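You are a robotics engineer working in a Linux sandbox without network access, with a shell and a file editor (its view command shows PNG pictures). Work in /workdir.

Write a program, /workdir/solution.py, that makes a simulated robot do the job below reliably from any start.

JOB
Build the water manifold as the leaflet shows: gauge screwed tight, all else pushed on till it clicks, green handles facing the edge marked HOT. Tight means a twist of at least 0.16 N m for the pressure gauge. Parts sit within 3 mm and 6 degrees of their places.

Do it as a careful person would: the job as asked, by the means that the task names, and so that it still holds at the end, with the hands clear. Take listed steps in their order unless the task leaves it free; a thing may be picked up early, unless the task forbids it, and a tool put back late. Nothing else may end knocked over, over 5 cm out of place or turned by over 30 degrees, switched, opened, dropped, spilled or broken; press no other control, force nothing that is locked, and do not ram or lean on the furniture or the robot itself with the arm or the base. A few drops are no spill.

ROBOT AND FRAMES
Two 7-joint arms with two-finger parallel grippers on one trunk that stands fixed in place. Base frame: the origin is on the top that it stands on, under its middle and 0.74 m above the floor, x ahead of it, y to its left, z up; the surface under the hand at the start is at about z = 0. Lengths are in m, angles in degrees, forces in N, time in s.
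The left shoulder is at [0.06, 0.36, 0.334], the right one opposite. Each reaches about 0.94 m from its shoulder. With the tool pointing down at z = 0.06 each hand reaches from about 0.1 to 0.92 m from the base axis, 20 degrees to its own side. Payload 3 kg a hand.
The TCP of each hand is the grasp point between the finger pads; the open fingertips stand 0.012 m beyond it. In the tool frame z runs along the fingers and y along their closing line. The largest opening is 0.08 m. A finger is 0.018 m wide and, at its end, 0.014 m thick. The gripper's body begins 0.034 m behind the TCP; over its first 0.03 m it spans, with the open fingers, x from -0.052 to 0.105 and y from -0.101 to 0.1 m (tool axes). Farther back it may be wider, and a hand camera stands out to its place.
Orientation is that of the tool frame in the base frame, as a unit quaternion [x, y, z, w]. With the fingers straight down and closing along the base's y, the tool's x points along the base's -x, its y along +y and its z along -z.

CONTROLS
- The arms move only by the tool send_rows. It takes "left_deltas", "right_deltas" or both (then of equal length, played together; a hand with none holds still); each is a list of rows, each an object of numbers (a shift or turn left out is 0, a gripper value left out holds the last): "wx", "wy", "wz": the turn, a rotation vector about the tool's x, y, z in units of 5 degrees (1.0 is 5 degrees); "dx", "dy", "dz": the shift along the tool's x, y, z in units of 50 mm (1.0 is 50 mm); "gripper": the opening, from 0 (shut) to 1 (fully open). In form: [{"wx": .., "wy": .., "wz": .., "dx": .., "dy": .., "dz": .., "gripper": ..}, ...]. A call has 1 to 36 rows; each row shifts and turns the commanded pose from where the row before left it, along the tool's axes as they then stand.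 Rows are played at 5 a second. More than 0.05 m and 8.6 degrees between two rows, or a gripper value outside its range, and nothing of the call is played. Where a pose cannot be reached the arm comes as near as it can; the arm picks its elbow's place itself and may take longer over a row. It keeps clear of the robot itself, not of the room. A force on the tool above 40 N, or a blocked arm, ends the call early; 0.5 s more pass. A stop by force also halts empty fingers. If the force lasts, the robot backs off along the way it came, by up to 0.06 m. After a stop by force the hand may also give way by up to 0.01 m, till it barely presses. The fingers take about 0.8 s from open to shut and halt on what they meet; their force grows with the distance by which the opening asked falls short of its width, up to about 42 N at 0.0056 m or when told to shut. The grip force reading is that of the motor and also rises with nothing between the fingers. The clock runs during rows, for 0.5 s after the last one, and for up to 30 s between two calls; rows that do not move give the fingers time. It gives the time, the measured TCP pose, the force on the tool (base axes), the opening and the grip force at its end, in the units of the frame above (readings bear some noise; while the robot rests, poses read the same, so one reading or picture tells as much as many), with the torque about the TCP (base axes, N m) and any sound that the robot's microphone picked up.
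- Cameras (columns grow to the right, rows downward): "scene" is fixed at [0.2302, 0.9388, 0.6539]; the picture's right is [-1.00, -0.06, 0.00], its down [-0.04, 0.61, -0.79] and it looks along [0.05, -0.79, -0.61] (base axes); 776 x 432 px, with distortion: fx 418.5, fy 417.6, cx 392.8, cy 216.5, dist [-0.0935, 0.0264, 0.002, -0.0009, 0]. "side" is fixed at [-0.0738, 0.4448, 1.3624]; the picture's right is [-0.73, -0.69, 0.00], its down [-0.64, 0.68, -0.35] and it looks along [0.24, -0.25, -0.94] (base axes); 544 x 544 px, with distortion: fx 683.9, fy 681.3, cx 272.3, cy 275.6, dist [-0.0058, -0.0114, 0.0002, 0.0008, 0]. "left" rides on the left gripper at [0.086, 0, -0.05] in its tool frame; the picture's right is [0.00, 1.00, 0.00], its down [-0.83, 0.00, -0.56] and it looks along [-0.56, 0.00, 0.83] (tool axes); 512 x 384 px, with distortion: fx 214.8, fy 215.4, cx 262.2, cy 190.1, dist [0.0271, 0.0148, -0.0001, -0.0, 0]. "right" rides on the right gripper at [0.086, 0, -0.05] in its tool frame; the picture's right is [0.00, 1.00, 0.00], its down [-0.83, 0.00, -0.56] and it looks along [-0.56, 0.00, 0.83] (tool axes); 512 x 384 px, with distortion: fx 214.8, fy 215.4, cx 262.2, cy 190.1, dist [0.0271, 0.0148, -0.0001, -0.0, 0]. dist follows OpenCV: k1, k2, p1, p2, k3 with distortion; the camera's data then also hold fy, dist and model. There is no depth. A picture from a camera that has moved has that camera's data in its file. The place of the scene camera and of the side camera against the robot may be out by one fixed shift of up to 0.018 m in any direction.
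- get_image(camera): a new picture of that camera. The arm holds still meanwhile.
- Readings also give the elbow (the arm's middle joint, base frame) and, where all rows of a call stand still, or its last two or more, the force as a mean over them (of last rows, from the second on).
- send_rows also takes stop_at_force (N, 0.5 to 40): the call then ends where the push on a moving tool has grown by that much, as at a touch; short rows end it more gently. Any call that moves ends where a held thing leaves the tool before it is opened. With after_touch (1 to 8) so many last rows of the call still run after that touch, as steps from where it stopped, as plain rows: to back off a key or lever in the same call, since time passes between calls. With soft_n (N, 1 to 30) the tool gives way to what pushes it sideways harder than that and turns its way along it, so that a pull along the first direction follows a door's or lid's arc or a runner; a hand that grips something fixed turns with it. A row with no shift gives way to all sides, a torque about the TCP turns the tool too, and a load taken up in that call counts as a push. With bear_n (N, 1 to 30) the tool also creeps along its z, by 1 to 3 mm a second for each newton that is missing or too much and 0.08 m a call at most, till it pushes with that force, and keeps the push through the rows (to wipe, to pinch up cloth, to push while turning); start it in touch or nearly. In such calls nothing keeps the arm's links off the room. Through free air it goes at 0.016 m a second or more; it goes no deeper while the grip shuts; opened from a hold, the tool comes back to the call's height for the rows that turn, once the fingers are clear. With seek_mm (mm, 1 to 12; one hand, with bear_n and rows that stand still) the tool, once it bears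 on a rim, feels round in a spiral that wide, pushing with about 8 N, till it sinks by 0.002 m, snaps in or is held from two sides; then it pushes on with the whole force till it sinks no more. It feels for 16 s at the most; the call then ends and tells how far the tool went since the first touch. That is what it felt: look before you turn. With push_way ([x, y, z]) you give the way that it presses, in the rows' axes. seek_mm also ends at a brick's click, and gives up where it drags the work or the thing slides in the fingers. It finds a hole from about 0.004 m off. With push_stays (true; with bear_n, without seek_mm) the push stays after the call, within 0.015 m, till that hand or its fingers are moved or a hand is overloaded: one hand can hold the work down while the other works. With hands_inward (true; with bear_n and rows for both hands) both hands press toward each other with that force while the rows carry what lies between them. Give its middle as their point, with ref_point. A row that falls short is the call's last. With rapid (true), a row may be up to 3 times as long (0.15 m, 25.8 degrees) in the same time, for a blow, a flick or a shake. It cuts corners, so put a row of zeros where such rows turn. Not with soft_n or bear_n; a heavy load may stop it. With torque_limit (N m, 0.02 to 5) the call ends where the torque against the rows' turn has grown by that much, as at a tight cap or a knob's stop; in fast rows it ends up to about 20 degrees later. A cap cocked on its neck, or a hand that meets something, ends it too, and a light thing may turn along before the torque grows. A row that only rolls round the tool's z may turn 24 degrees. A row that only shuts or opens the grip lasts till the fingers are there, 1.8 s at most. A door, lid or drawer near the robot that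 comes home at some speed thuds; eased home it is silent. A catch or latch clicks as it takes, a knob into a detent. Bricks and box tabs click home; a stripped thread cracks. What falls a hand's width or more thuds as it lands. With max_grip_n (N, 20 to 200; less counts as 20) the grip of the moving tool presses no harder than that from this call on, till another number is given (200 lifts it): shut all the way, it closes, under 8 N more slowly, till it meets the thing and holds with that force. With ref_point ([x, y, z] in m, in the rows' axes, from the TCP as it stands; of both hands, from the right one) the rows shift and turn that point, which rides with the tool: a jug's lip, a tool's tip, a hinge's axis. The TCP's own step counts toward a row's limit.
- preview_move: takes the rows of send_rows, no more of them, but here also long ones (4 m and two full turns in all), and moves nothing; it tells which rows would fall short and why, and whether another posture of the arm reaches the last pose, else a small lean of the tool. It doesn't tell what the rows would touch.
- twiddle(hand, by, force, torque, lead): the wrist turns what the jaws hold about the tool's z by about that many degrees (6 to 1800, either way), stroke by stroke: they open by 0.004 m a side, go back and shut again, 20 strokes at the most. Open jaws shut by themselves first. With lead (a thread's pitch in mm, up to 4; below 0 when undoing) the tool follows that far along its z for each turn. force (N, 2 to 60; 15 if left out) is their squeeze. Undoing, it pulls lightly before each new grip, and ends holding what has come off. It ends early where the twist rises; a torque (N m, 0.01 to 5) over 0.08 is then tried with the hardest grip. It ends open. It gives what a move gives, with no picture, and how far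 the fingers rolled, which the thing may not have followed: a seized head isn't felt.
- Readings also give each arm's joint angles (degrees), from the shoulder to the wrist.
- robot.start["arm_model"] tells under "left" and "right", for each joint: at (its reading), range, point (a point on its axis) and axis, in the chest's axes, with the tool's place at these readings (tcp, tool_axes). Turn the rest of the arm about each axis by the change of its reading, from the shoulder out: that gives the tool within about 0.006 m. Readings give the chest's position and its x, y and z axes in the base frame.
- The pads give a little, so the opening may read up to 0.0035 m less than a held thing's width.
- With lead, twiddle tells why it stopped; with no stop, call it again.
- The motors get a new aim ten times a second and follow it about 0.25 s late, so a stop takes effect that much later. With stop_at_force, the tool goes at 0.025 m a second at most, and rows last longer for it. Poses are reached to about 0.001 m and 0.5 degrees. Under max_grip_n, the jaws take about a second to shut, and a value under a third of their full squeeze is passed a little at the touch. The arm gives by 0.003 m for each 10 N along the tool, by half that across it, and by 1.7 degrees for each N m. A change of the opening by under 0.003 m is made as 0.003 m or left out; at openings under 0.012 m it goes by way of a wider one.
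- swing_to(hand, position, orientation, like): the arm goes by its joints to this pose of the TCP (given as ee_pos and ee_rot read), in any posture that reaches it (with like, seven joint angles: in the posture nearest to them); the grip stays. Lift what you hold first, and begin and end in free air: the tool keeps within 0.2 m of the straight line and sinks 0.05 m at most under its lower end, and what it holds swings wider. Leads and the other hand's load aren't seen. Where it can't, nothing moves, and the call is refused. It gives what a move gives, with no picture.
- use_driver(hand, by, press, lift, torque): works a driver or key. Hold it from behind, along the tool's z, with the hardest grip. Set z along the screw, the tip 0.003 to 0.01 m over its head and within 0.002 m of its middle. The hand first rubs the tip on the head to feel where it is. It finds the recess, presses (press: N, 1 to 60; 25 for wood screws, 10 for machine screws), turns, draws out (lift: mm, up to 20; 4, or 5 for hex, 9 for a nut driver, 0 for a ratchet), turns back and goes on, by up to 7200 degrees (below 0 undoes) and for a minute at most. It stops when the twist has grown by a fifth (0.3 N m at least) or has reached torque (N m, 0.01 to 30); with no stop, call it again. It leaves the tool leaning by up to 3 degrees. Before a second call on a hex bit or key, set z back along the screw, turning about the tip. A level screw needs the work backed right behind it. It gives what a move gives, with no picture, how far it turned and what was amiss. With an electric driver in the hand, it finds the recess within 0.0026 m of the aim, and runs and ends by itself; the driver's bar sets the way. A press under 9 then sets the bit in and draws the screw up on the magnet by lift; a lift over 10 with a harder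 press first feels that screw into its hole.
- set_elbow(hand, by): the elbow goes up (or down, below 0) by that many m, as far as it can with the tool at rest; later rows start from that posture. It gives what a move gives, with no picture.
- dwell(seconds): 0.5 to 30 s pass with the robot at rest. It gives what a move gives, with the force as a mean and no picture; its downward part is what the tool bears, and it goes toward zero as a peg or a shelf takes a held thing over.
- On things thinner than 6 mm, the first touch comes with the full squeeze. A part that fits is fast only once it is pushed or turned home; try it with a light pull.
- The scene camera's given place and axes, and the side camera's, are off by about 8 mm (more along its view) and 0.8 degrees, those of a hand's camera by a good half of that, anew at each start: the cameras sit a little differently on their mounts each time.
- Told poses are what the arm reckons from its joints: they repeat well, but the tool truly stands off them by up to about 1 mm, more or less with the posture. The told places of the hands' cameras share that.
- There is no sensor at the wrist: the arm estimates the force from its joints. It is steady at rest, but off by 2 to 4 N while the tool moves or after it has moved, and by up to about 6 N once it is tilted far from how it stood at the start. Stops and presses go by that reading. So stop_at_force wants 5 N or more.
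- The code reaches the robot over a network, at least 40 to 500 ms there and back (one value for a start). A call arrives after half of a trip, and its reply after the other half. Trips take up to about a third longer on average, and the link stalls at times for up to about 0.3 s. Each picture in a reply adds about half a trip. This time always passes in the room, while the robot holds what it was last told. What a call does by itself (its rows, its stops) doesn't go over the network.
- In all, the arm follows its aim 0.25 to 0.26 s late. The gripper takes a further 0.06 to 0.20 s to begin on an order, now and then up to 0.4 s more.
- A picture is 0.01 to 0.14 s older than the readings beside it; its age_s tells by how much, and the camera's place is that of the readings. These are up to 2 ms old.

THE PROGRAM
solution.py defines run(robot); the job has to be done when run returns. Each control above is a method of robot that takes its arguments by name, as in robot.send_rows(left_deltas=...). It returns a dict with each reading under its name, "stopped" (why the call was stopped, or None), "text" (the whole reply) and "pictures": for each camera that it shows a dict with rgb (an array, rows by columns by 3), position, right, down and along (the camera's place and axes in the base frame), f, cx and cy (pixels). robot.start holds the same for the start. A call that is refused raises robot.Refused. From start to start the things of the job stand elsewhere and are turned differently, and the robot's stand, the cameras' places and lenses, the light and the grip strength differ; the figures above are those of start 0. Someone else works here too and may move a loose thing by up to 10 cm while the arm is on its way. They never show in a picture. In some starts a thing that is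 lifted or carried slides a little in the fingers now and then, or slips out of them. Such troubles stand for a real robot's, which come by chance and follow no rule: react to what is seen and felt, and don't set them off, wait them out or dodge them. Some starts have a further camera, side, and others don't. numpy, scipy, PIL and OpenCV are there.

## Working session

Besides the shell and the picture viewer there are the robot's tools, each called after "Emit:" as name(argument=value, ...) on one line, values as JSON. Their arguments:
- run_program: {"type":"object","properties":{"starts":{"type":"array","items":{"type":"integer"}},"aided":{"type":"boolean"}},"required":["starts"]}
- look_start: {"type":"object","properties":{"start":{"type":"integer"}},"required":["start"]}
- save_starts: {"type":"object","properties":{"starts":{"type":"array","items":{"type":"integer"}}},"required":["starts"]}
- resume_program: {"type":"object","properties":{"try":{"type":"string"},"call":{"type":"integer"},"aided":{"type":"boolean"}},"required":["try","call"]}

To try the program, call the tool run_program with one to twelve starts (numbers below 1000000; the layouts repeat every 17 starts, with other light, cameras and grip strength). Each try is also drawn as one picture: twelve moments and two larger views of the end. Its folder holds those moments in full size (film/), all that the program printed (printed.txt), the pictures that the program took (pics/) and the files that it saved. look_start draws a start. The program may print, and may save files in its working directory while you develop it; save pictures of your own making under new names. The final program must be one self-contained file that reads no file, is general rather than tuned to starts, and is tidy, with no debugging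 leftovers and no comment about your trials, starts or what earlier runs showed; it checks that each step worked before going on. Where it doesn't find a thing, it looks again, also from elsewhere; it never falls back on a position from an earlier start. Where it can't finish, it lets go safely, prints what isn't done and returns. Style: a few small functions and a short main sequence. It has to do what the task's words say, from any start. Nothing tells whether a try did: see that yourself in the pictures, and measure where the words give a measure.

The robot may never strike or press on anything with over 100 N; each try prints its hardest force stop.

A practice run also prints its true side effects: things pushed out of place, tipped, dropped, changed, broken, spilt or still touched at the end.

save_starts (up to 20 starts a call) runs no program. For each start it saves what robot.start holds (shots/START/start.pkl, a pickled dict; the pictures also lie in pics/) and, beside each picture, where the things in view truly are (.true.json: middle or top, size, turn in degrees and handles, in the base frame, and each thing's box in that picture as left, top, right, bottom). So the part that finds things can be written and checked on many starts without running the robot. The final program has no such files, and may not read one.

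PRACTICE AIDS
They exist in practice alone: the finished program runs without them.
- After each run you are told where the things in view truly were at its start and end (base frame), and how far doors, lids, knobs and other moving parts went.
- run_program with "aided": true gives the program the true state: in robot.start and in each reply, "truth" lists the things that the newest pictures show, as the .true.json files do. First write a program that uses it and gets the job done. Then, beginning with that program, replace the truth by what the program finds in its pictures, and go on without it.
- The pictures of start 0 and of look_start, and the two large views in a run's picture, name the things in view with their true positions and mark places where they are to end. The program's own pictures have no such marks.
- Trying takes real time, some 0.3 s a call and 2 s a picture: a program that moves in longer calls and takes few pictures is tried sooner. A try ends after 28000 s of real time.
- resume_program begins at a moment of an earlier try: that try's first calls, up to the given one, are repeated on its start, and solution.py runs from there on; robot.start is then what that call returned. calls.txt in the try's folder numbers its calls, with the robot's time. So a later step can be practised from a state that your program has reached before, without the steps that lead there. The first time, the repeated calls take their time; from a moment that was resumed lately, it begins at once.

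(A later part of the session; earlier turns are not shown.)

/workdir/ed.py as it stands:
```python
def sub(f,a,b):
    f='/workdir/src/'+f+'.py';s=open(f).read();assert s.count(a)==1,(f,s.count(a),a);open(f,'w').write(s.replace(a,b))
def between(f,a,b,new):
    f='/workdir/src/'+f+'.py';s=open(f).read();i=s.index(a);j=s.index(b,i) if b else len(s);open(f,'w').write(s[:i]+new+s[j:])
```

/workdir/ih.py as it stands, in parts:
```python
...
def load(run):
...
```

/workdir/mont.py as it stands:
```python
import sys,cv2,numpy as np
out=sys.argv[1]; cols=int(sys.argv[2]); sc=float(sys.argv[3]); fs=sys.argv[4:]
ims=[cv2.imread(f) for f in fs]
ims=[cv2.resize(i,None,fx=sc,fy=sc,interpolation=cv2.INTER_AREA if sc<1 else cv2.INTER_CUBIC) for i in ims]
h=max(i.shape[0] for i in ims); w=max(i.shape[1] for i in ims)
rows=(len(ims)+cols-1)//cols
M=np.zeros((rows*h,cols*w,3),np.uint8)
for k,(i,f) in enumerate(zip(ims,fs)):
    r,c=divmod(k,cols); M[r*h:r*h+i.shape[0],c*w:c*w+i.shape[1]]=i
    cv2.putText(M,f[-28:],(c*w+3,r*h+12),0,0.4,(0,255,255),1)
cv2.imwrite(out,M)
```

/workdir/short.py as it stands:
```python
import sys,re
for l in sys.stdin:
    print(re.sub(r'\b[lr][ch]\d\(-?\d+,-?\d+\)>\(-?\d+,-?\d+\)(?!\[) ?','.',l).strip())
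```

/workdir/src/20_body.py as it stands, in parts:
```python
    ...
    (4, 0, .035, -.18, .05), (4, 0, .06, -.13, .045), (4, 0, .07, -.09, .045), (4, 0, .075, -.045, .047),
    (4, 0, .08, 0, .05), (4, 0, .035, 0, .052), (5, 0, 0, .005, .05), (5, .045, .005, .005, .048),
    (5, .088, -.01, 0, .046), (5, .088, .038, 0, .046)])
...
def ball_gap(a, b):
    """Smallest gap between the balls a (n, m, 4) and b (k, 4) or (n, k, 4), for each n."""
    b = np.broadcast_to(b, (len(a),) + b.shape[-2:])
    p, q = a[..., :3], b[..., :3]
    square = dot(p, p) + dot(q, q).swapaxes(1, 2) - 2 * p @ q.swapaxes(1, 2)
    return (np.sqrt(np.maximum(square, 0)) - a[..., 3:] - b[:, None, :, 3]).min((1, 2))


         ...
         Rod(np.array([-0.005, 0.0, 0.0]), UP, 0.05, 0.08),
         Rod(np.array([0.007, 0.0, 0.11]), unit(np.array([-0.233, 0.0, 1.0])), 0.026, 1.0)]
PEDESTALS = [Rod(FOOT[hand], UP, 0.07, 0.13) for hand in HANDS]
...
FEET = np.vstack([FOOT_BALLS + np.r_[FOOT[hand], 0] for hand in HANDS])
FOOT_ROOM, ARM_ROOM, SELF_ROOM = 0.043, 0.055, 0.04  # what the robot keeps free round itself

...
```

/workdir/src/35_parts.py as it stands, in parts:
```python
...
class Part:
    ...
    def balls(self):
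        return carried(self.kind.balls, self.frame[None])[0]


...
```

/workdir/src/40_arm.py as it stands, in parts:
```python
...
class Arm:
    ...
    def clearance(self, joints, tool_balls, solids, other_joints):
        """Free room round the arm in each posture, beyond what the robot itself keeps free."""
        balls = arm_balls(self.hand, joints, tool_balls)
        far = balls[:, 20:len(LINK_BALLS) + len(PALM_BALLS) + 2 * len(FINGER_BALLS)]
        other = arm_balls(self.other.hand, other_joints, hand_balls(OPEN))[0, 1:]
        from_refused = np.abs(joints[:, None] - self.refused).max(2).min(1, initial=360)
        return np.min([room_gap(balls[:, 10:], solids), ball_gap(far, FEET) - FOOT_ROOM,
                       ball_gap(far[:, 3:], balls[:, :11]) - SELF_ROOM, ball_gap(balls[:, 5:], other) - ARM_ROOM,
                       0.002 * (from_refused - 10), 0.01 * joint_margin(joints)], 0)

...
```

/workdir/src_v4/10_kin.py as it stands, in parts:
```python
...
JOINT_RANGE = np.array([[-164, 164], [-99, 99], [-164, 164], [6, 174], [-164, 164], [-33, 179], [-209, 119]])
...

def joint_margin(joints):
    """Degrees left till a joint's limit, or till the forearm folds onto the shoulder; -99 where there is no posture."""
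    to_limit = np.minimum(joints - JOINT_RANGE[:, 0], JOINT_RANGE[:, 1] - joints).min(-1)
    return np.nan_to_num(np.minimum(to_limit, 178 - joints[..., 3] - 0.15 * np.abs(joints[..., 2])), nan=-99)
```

View /workdir/v/a.png

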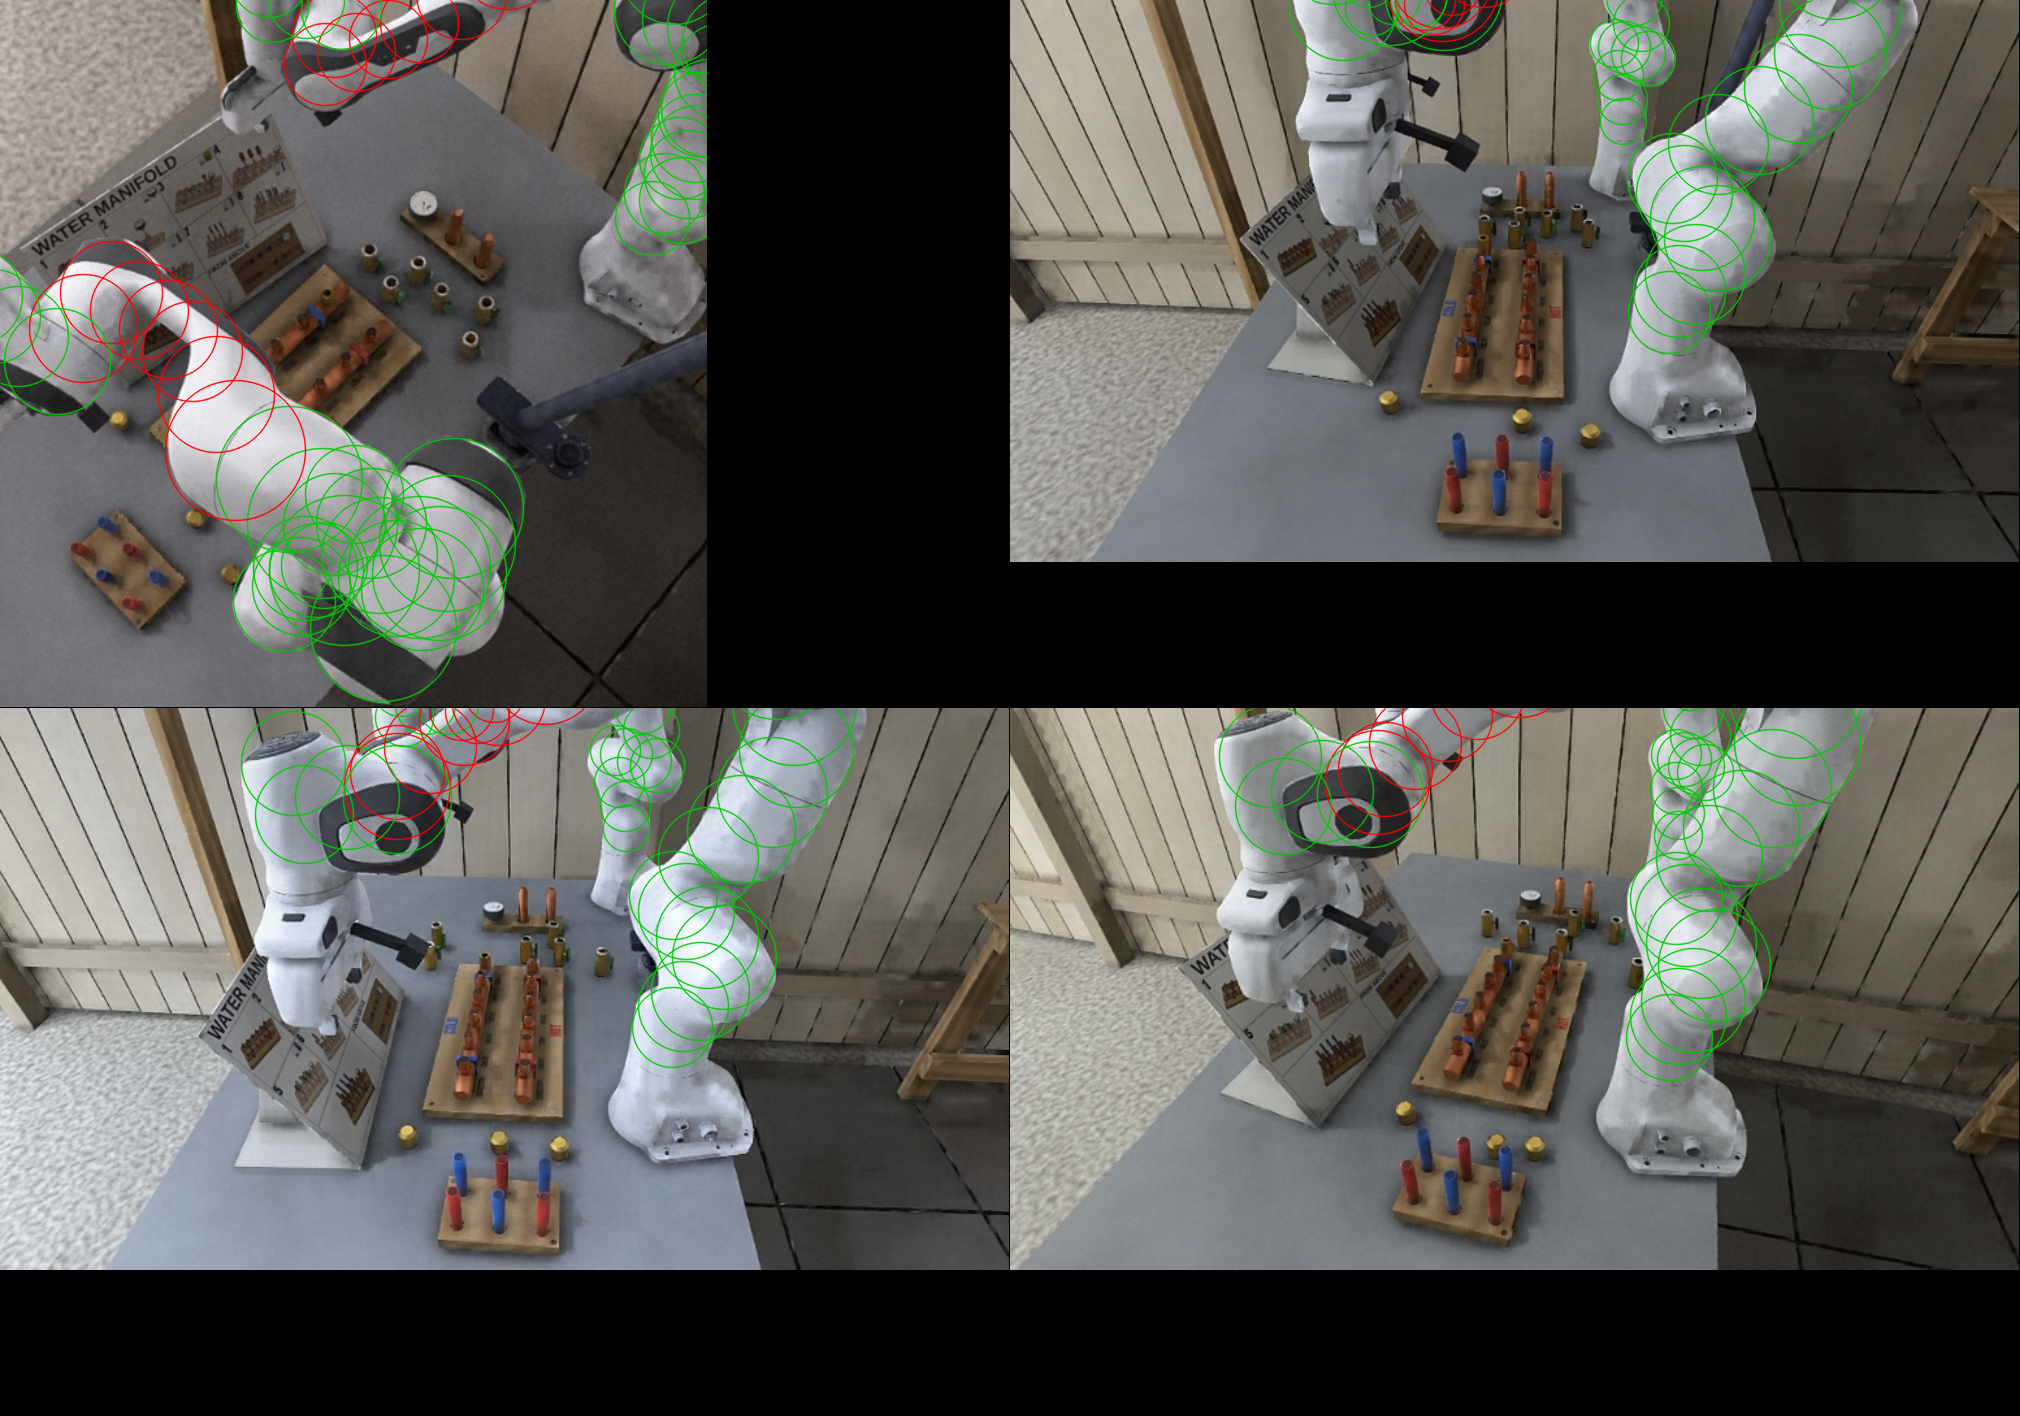

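```bash
cd /workdir && python - <<'E'
from ed import *
sub('20_body','0.043, 0.055, 0.04 ','0.043, 0.055, 0.025 ')
sub('20_body','(5, 0, 0, .005, .05)','(5, 0, 0, .02, .05)')
sub('20_body','0.0, 1.0])), 0.026, 1.0)','0.0, 1.0])), 0.03, 1.0)')
sub('40_arm','ball_gap(far[:, 3:], balls[:, :11])','ball_gap(far, balls[:, :11])')
between('10_kin','def joint_margin',None,'''def joint_margin(joints):
    """Degrees left till a joint's limit; -99 where there is no posture."""
    return np.nan_to_num(np.minimum(joints - JOINT_RANGE[:, 0], JOINT_RANGE[:, 1] - joints).min(-1), nan=-99)
''')
E
(python tplan.py 2 0 5 6 7 8 10 > o1.txt 2>&1; python tplan.py 2 11 12 13 14 15 16 > o2.txt 2>&1) &
grep -B7 "TROUBLE the end stop is not" runs/025_start15/log.txt | cut -c1-150; grep -B3 -A4 "40 N\|above 40" runs/025_start10/log.txt | cut -c1-330
```

```text
## shift arrestor 0.0 0.5 0.346 0.337
## load arrestor  TRUE [-0.3 -0.4  0.2]  tilt 30
152 send r {'stop_at_force': 12}  t381 [189.6 283.3  85.5] F [-2.4  0.3  0.8] w 0.0215 31.0 
153 send r {'stop_at_force': 12}  t384 [189.7 318.5  85.8] F [-2.8 -0.8 -0.9] w 0.0215 30.8 
154 send r   t384 [189.5 314.6  85.7] F [-3.5 -0.3 -0.3] w 0.0215 31.4 
155 send r {'stop_at_force': 24}  t387 [190.3 314.6 136.6] F [-1.4 -0.6 -1.3] w 0.0215 30.9 
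156 pic 26 right
## TROUBLE the end stop is not where it was 
--
320 send l {'stop_at_force': 12}  t807 [168.7 428.   90.3] F [ 1.3 -1.1 -2.2] w 0.0213 30.8 
321 send l   t808 [170.5 424.9  90.9] F [ 1.3 -0.3 -2.2] w 0.0213 30.9 
322 send l {'stop_at_force': 24}  t810 [170.6 424.6 140.9] F [ 2.7  0.  -3.1] w 0.0213 30.6 
323 pic 57 left
## TREE 313
## OFF left [-159.   94.   95.  158.   -5.   74. -128.] [ -4. -26.   8.  -1.  22.   3. -22.]
335 pic 58 left
## TROUBLE the end stop is not where it was 
--
433 send l {'stop_at_force': 12}  t1080 [179.9 423.9  92.4] F [ 1.7 -1.8 -1.6] w 0.0213 31.1 
434 send l {'stop_at_force': 12}  t1082 [154.5 448.2  91.4] F [ 0.2 -1.4 -2.1] w 0.0213 30.6 
435 send l   t1083 [157.9 445.5  92. ] F [-0.3 -1.6 -2. ] w 0.0213 30.5 
436 send l {'stop_at_force': 24}  t1086 [157.5 445.1 142.2] F [-0.3 -1.6 -3.1] w 0.0213 30.7 
437 pic 78 left
## TREE 35
451 pic 79 left
## TROUBLE the end stop is not where it was 
446 send l   t817 [268.6 102.9 112.6] F [-2.2  2.  11.4] w 0.0256 44.6 
447 send l   t819 [268.9 102.1 111.3] F [-5.9  2.7 28.6] w 0.0256 44.0 
448 send l   t820 [268.9 102.1 111.1] F [-7.9  1.5 28.4] w 0.0256 44.5 
449 send l   t821 [268.2 102.2 107.6] F [ 0.7 -0.1  2.4] w 0.0256 44.1 ['heard: snap', 'stopped in row 1 (left hand): the force on the tool passed its limit at 40 N (the readings are from after the stop)']
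## pushed True [ 0.208 -0.818 -0.6  ]
450 send l   t822 [268.2 102.3 107.6] F [ 3.6 -2.6 -8.1] w 0.0256 44.3 
451 send l  g0.52 t823 [268.2 102.3 107.6] F [ 1.3 -0.8  1.3] w 0.0416 0.0 
452 send l {'stop_at_force': 24}  t826 [268.5 102.8 159.8] F [ 0.5 -0.6 -1.6] w 0.0416 0.0 
```

```bash
cd /workdir && ls runs/025_start15/pics | sed -n '28,32p'; P=runs/025_start15/pics; f(){ ls $P/*t.png | grep -v /000_ | sort -V | sed -n "$1p"; }; python mont.py v/a.png 3 1 $(f 26) $(f 57) $(f 58) $(f 78) $(f 79); for n in 26 57 58 78 79; do x=$(f $n); python -c "
import json;j=json.load(open('${x%.png}.json'));print([round(v,3) for v in j['position']],[round(v,2) for v in j['along']])"; done
```

```text
035_right.png
038_left.json
038_left.png
041_left.json
041_left.png
[0.191, 0.315, 0.237] [-0.22, 0.38, -0.9]
[0.233, 0.486, 0.091] [-0.71, -0.71, 0.07]
[0.168, 0.452, 0.282] [0.06, 0.04, -1.0]
[0.233, 0.489, 0.092] [-0.86, -0.5, 0.08]
[0.149, 0.474, 0.281] [0.07, 0.04, -1.0]
```

View /workdir/v/a.png

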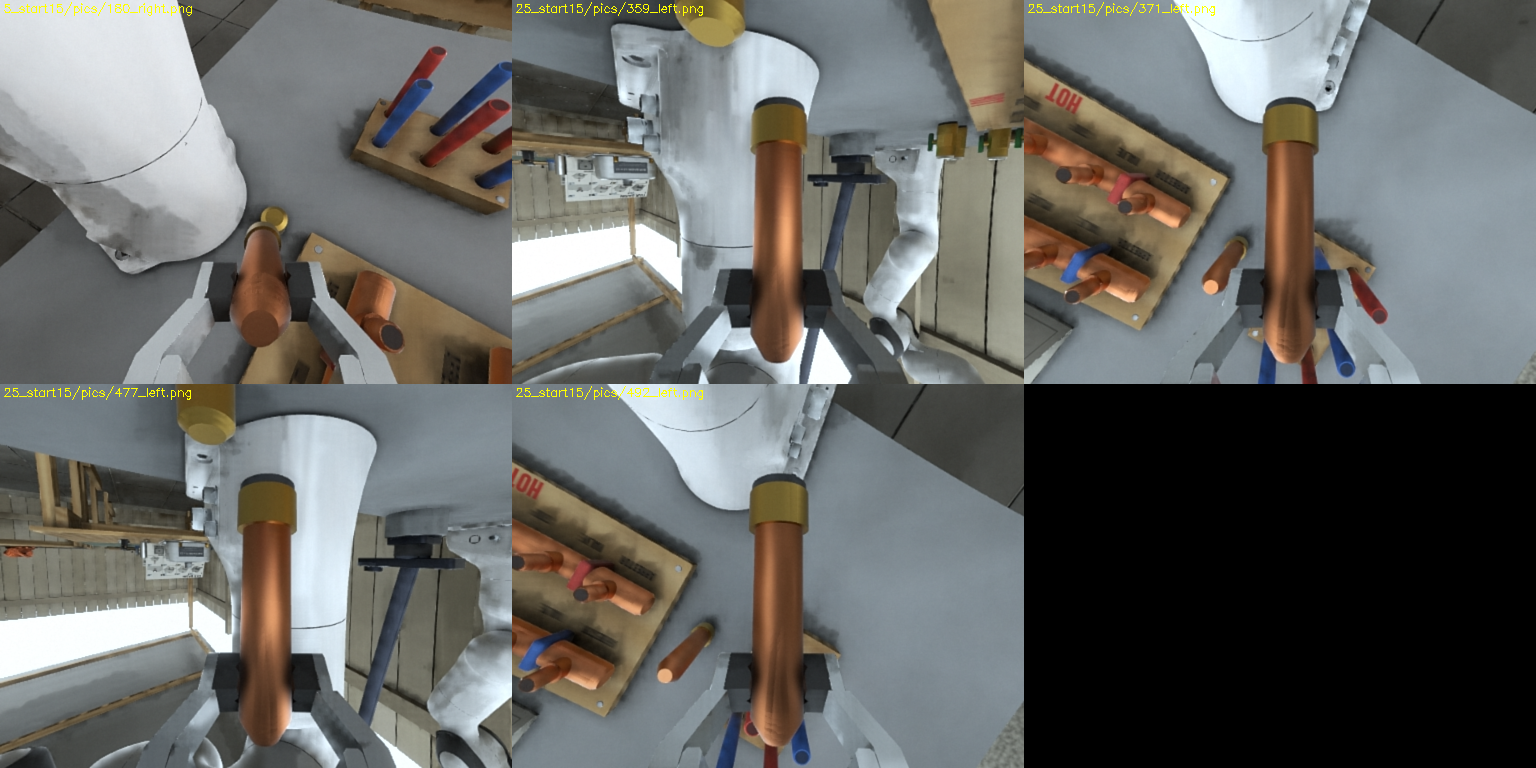

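```bash
cd /workdir; wc -l src/*.py; cat o1.txt o2.txt | python short.py | cut -c1-260
```

```text
   23 src/00_head.py
  105 src/10_kin.py
  109 src/20_body.py
  262 src/30_sight.py
  238 src/35_parts.py
  207 src/40_arm.py
  211 src/50_bench.py
  194 src/60_plan.py
  230 src/70_work.py
   76 src/80_main.py
   55 src/90_log.py
 1710 total
11 75 ...STICK l red stub(30, 30) [193. 449.] >-45(90,45)t15f-0.2c6.3 [214. 428.] lh3(160,-15)>(36,-15)[4.3,4.4]
12 91 ..lh6(100,15)>(-18,15)[3.9,3.0] STICK l red stub(30, 42) [211. 472.] >-30(15,45)t3f0.0c5.5 [237. 457.] lh3(70,15)>(81,15)[5.2,4.7]
13 86 ...STICK r arrestor(20, 30) [160. 459.] >90(-30,60)t30f-0.3c6.2 [160. 489.] lh6(-170,-15)>(-1,-15)[4.0,4.1]
14 75 ..lh6(100,15)>(-18,15)[3.9,3.0] STICK l arrestor(120, -30) [145. 455.] >0(-75,-60)t30f-0.1c9.1 [175. 455.] lh3(-170,-15)>(38,-15)[4.8,4.8]
15 84 ...STICK r arrestor(90, 30) [170. 349.] >90(-60,60)t30f-0.4c9.7 stuck [170. 379.] STICK l arrestor(0, 30) [170. 379.] >105(15,60)t30f0.0c13.0 >90(0,60)t30f0.0c11.8 >75(-15,60)t30f0.0c7.7 [170. 467.] lh3(-100,-15)>(30,-15)[3.8,5.2]
16 86 ..lh6(120,0)>(-12,0)[3.2,3.4] STICK r arrestor(90, 30) [169. 353.] >90(-60,60)t30f-0.4c9.9 stuck [169. 383.] STICK l arrestor(0, 30) [169. 383.] >105(15,60)t30f0.0c13.4 >90(0,60)t30f0.0c11.8 >75(-15,60)t30f0.0c7.5 [169. 471.] lh3(-100,-15)>(29,-15)[3.8,5
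```

```bash
cd /workdir; cat src/00_head.py src/10_kin.py src/20_body.py
```

```text
"""Builds the water manifold of the leaflet with two arms and their hand cameras."""
import copy
import itertools
from contextlib import suppress
from dataclasses import dataclass
from functools import partial

import cv2
import numpy as np
from numpy.linalg import inv as inverse, norm
from scipy import ndimage
from scipy.optimize import least_squares
from scipy.spatial.transform import Rotation as Rot


class Trouble(Exception):
    """A step did not work; it may be tried again."""


class NoWay(Trouble):
    """An arm cannot get to a posture."""


# ---------------------------------------------------------------- kinematics

UP, FLAT = np.array([0.0, 0.0, 1.0]), np.array([1.0, 1.0, 0.0])
SIX_WAYS = np.vstack([np.eye(3), -np.eye(3)])
HANDS = ("right", "left")
MIRROR = {"left": -1, "right": 1}
FOOT = {"left": np.array([0.06, 0.36, 0.0]), "right": np.array([0.06, -0.36, 0.0])}
JOINT_RANGE = np.array([[-164, 164], [-99, 99], [-164, 164], [6, 174], [-164, 164], [-33, 179], [-209, 119]])
LINKS = [(0, .334, 0), (0, 0, -90), (0, .316, 90), (.0825, 0, 90), (-.0825, .384, -90), (0, 0, 90), (.088, 0, 90)]
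TOOL_LENGTH = 0.207


def unit(v):
    return v / norm(v, axis=-1, keepdims=True)


def dot(a, b):
    return (a * b).sum(-1, keepdims=True)


def turn(axis, degrees):
    return cv2.Rodrigues(unit(np.asarray(axis, float)) * np.radians(degrees))[0]


def angle_between(a, b):
    return np.degrees(np.arccos(np.clip(unit(a) @ unit(b), -1, 1)))


def pose(position, axes):
    frame = np.eye(4)
    frame[:3, :3], frame[:3, 3] = axes, position
    return frame


def level(point, yaw=0.0):
    return pose(point, turn(UP, yaw))


def placed(frame, points):
    return np.asarray(points) @ frame[:3, :3].T + frame[:3, 3]


def heading(way):
    return np.degrees(np.arctan2(way[1], way[0]))


def shifted(frame, by):
    return pose(frame[:3, 3] + by, frame[:3, :3])


def attitude(yaw, lean=0.0, roll=0.0):
    """Tool axes: fingers down, camera toward -x; then leant (camera side up), rolled and yawed."""
    return turn(UP, yaw) @ turn([0, 1, 0], lean) @ turn([1, 0, 0], roll) @ np.diag([-1.0, 1.0, -1.0])


def link_frames(hand, joints):
    """Frames (n, 8, 4, 4) of the seven links and the tool for n rows of joint readings."""
    side = MIRROR[hand]
    q = np.radians(np.atleast_2d(joints) * [side, 1, side, -1, side, -1, side] + [0, 0, 0, 0, 0, 180, 0])
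    frame = np.tile(np.eye(4), (len(q), 1, 1))
    frame[:, :3, 3] = FOOT[hand]
    frames = []
    for (a, d, twist), c, s in zip(LINKS, np.cos(q.T), np.sin(q.T)):
        fixed, joint = np.eye(4), np.tile(np.eye(4), (len(q), 1, 1))
        fixed[:3, :3], fixed[0, 3] = turn([1, 0, 0], twist), a
        joint[:, 0, 0], joint[:, 0, 1], joint[:, 1, 0], joint[:, 1, 1], joint[:, 2, 3] = c, -s, s, c, d
        frame = frame @ fixed @ joint
        frames.append(frame)
    tool = np.diag([-1.0, -1.0, 1.0, 1.0])
    tool[2, 3] = TOOL_LENGTH
    return np.stack(frames + [frame @ tool], 1)


def postures(hand, position, axes):
    """Joint readings that give a tool pose: one row per last-joint angle and branch, NaN where none."""
    side = MIRROR[hand]
    last = np.arange(JOINT_RANGE[6, 0] + 4, JOINT_RANGE[6, 1] - 3, 4)
    wrist_branch = np.repeat([1, 1, -1, -1], len(last))[:, None]
    shoulder_branch = np.repeat([1, -1, 1, -1], len(last))[:, None]
    q7 = np.radians(side * np.tile(last, 4))[:, None]
    x6, y6 = -np.cos(q7) * axes[:, 0] + np.sin(q7) * axes[:, 1], -axes[:, 2]
    back = FOOT[hand] + 0.334 * UP - (position + TOOL_LENGTH * y6 - 0.088 * x6)
    upper, lower = np.hypot(.316, .0825), np.hypot(.384, .0825)
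    with np.errstate(invalid="ignore", divide="ignore"):
        q4 = np.arccos((upper ** 2 + lower ** 2 - dot(back, back)) / (2 * upper * lower))
        q4 += np.arctan2(.316, .0825) + np.arctan2(.384, .0825) - 2 * np.pi
        across = .0825 - .0825 * np.cos(q4) - .316 * np.sin(q4)
        along = -.384 + .0825 * np.sin(q4) - .316 * np.cos(q4)
        a, b = dot(back, x6), dot(back, y6)
        q6 = np.arctan2(a, b) + wrist_branch * np.arccos(along / np.hypot(a, b))
        y4, x5 = np.sin(q6) * x6 + np.cos(q6) * y6, np.cos(q6) * x6 - np.sin(q6) * y6
        x4 = (back - along * y4) / across
        q5 = np.arctan2(-dot(x5, np.cross(x4, y4)), dot(x5, x4))
        x3, z3 = np.cos(q4) * x4 - np.sin(q4) * y4, np.sin(q4) * x4 + np.cos(q4) * y4
        q2 = shoulder_branch * np.arccos(np.clip(z3[:, 2:], -1, 1))
        q1 = np.arctan2(shoulder_branch * z3[:, 1:2], shoulder_branch * z3[:, :1])
        z2 = np.c_[-np.sin(q1), np.cos(q1), 0 * q1]
        q3 = np.arctan2(dot(x3, z2), dot(x3, np.cross(z2, z3)))
        q6 = (q6 + 1) % (2 * np.pi) - 1
    return np.degrees(np.c_[side * q1, q2, side * q3, -q4, side * q5, np.pi - q6, side * q7])


def joint_margin(joints):
    """Degrees left till a joint's limit; -99 where there is no posture."""
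    return np.nan_to_num(np.minimum(joints - JOINT_RANGE[:, 0], JOINT_RANGE[:, 1] - joints).min(-1), nan=-99)
# ---------------------------------------------------------------- clearance

# The robot as balls (x, y, z, radius): its foot, and per link in that link's frame.
FOOT_BALLS = np.array([(0, 0, 0, .072), (0, 0, .035, .068), (0, 0, .07, .064), (0, 0, .1, .06), (0, 0, .13, .057),
                       (-.07, .03, .02, .07), (-.07, -.03, .02, .07)])
LINK_BALLS = np.array([
    (0, 0, 0, -.17, .057), (0, 0, -.015, -.12, .06), (0, 0, -.045, -.07, .06), (0, 0, -.072, 0, .058),
    (0, 0, -.03, 0, .06), (1, 0, 0, .03, .06), (1, 0, 0, .072, .058), (1, 0, -.07, .045, .06),
    (1, 0, -.12, .015, .06), (1, 0, -.17, 0, .057), (2, 0, 0, -.1, .057), (2, .02, .015, -.06, .06),
    (2, .05, .035, -.03, .058), (2, .0825, .055, 0, .057), (3, 0, 0, 0, .057), (3, 0, 0, .055, .057),
    (3, -.04, .035, .035, .058), (3, -.065, .06, .015, .058), (3, -.0825, .095, 0, .057), (4, 0, 0, -.23, .057),
    (4, 0, .035, -.18, .05), (4, 0, .06, -.13, .045), (4, 0, .07, -.09, .045), (4, 0, .075, -.045, .047),
    (4, 0, .08, 0, .05), (4, 0, .035, 0, .052), (5, 0, 0, .02, .05), (5, .045, .005, .005, .048),
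    (5, .088, -.01, 0, .046), (5, .088, .038, 0, .046)])
PALM_BALLS = np.array(
    [(x, y, -.044, .01) for x in (-.01, .01) for y in np.linspace(-.092, .092, 17)]
    + [(0, y, z, .025) for z in (-.066, -.09) for y in np.linspace(-.078, .078, 9)]
    + [(-.042, y, z, .01) for y in (-.01, .01) for z in (-.044, -.058, -.072)]
    + [(.088, 0, -.06, .02), (.065, 0, -.078, .012), (.045, 0, -.092, .012)]
    + [(0, 0, -.132, .045), (0, 0, -.165, .045), (0, .06, -.122, .03), (0, -.06, -.122, .03)])
FINGER_BALLS = np.array([(-.003, .007, .005, .007), (.003, .007, .005, .007), (0, .009, -.006, .009),
                         (0, .013, -.017, .011), (0, .017, -.028, .011)])


def hand_balls(opening):
    finger = FINGER_BALLS + [0, opening / 2, 0, 0]
    return np.vstack([PALM_BALLS, finger, finger * [1, -1, 1, 1]])


def carried(balls, frames):
    """Balls (m, 4) moved by frames (n, 4, 4) or (n, m, 4, 4)."""
    frames = frames if frames.ndim == 4 else frames[:, None]
    centres = np.einsum("...ij,...j->...i", frames[..., :3, :3], balls[:, :3]) + frames[..., :3, 3]
    return np.concatenate([centres, np.broadcast_to(balls[:, 3:], centres.shape[:2] + (1,))], -1)


def arm_balls(hand, joints, tool_balls):
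    """The right arm's balls in each posture; the left arm is its mirror image."""
    frames = link_frames("right", joints)
    links = carried(LINK_BALLS[:, 1:], frames[:, LINK_BALLS[:, 0].astype(int)]) * [1, MIRROR[hand], 1, 1]
    return np.concatenate([links, carried(tool_balls, link_frames(hand, joints)[:, 7])], 1)


def ball_gap(a, b):
    """Smallest gap between the balls a (n, m, 4) and b (k, 4) or (n, k, 4), for each n."""
    b = np.broadcast_to(b, (len(a),) + b.shape[-2:])
    p, q = a[..., :3], b[..., :3]
    square = dot(p, p) + dot(q, q).swapaxes(1, 2) - 2 * p @ q.swapaxes(1, 2)
    return (np.sqrt(np.maximum(square, 0)) - a[..., 3:] - b[:, None, :, 3]).min((1, 2))


def solid_gap(outside, radii):
    """Smallest gap from balls to a solid, given how far their centres lie outside it along each of its axes."""
    outside = np.ascontiguousarray(np.moveaxis(outside, -1, 0))
    return (norm(np.maximum(outside, 0), axis=0) + np.minimum(outside.max(0), 0) - radii).min(-1)


@dataclass(eq=False)
class Box:
    centre: np.ndarray
    axes: np.ndarray
    half: tuple

    def gap(self, balls):
        return solid_gap(np.abs((balls[..., :3] - self.centre) @ self.axes) - self.half, balls[..., 3])

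    def corners(self):
        return self.centre + (np.array(list(itertools.product((-1, 1), repeat=3))) * self.half) @ self.axes.T


@dataclass(eq=False)
class Rod:
    foot: np.ndarray
    axis: np.ndarray
    radius: float
    length: float

    def gap(self, balls):
        offset = balls[..., :3] - self.foot
        along = offset @ self.axis
        out = np.sqrt(np.maximum((offset ** 2).sum(-1) - along ** 2, 0)) - self.radius
        return solid_gap(np.stack([out, np.abs(along - self.length / 2) - self.length / 2], -1), balls[..., 3])

    def corners(self):
        out = self.radius * unit(np.cross(self.axis, np.roll(self.axis, 1) * [1, -1, 1]))
        return np.array([self.foot + end * self.axis + turn(self.axis, spin) @ out
                         for end in (0, self.length) for spin in range(0, 360, 45)])


TABLE = Box(-UP, np.eye(3), (3, 3, 1))
TRUNK = [Box(np.array([0.0, 0.0, 0.055]), np.eye(3), (0.074, 0.026, 0.055)),
         Rod(np.array([-0.005, 0.0, 0.0]), UP, 0.05, 0.08),
         Rod(np.array([0.007, 0.0, 0.11]), unit(np.array([-0.233, 0.0, 1.0])), 0.03, 1.0)]
PEDESTALS = [Rod(FOOT[hand], UP, 0.07, 0.13) for hand in HANDS]
WORKSPACE_SIDES = [Box(np.array([0.0, y, 0.0]), np.eye(3), (3, 1, 3)) for y in (-1.62, 1.9)]
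FEET = np.vstack([FOOT_BALLS + np.r_[FOOT[hand], 0] for hand in HANDS])
FOOT_ROOM, ARM_ROOM, SELF_ROOM = 0.043, 0.055, 0.025  # what the robot keeps free round itself


def room_gap(balls, solids):
    return np.min([solid.gap(balls) for solid in solids], 0)


def room_over(points, solids, heights=(0.01,)):
    """How far the solids are from each of the points, at these heights above it."""
    spots = points[..., None, :] + np.outer(heights, UP)
    return room_gap(np.concatenate([spots, np.zeros_like(spots[..., :1])], -1), solids)
```

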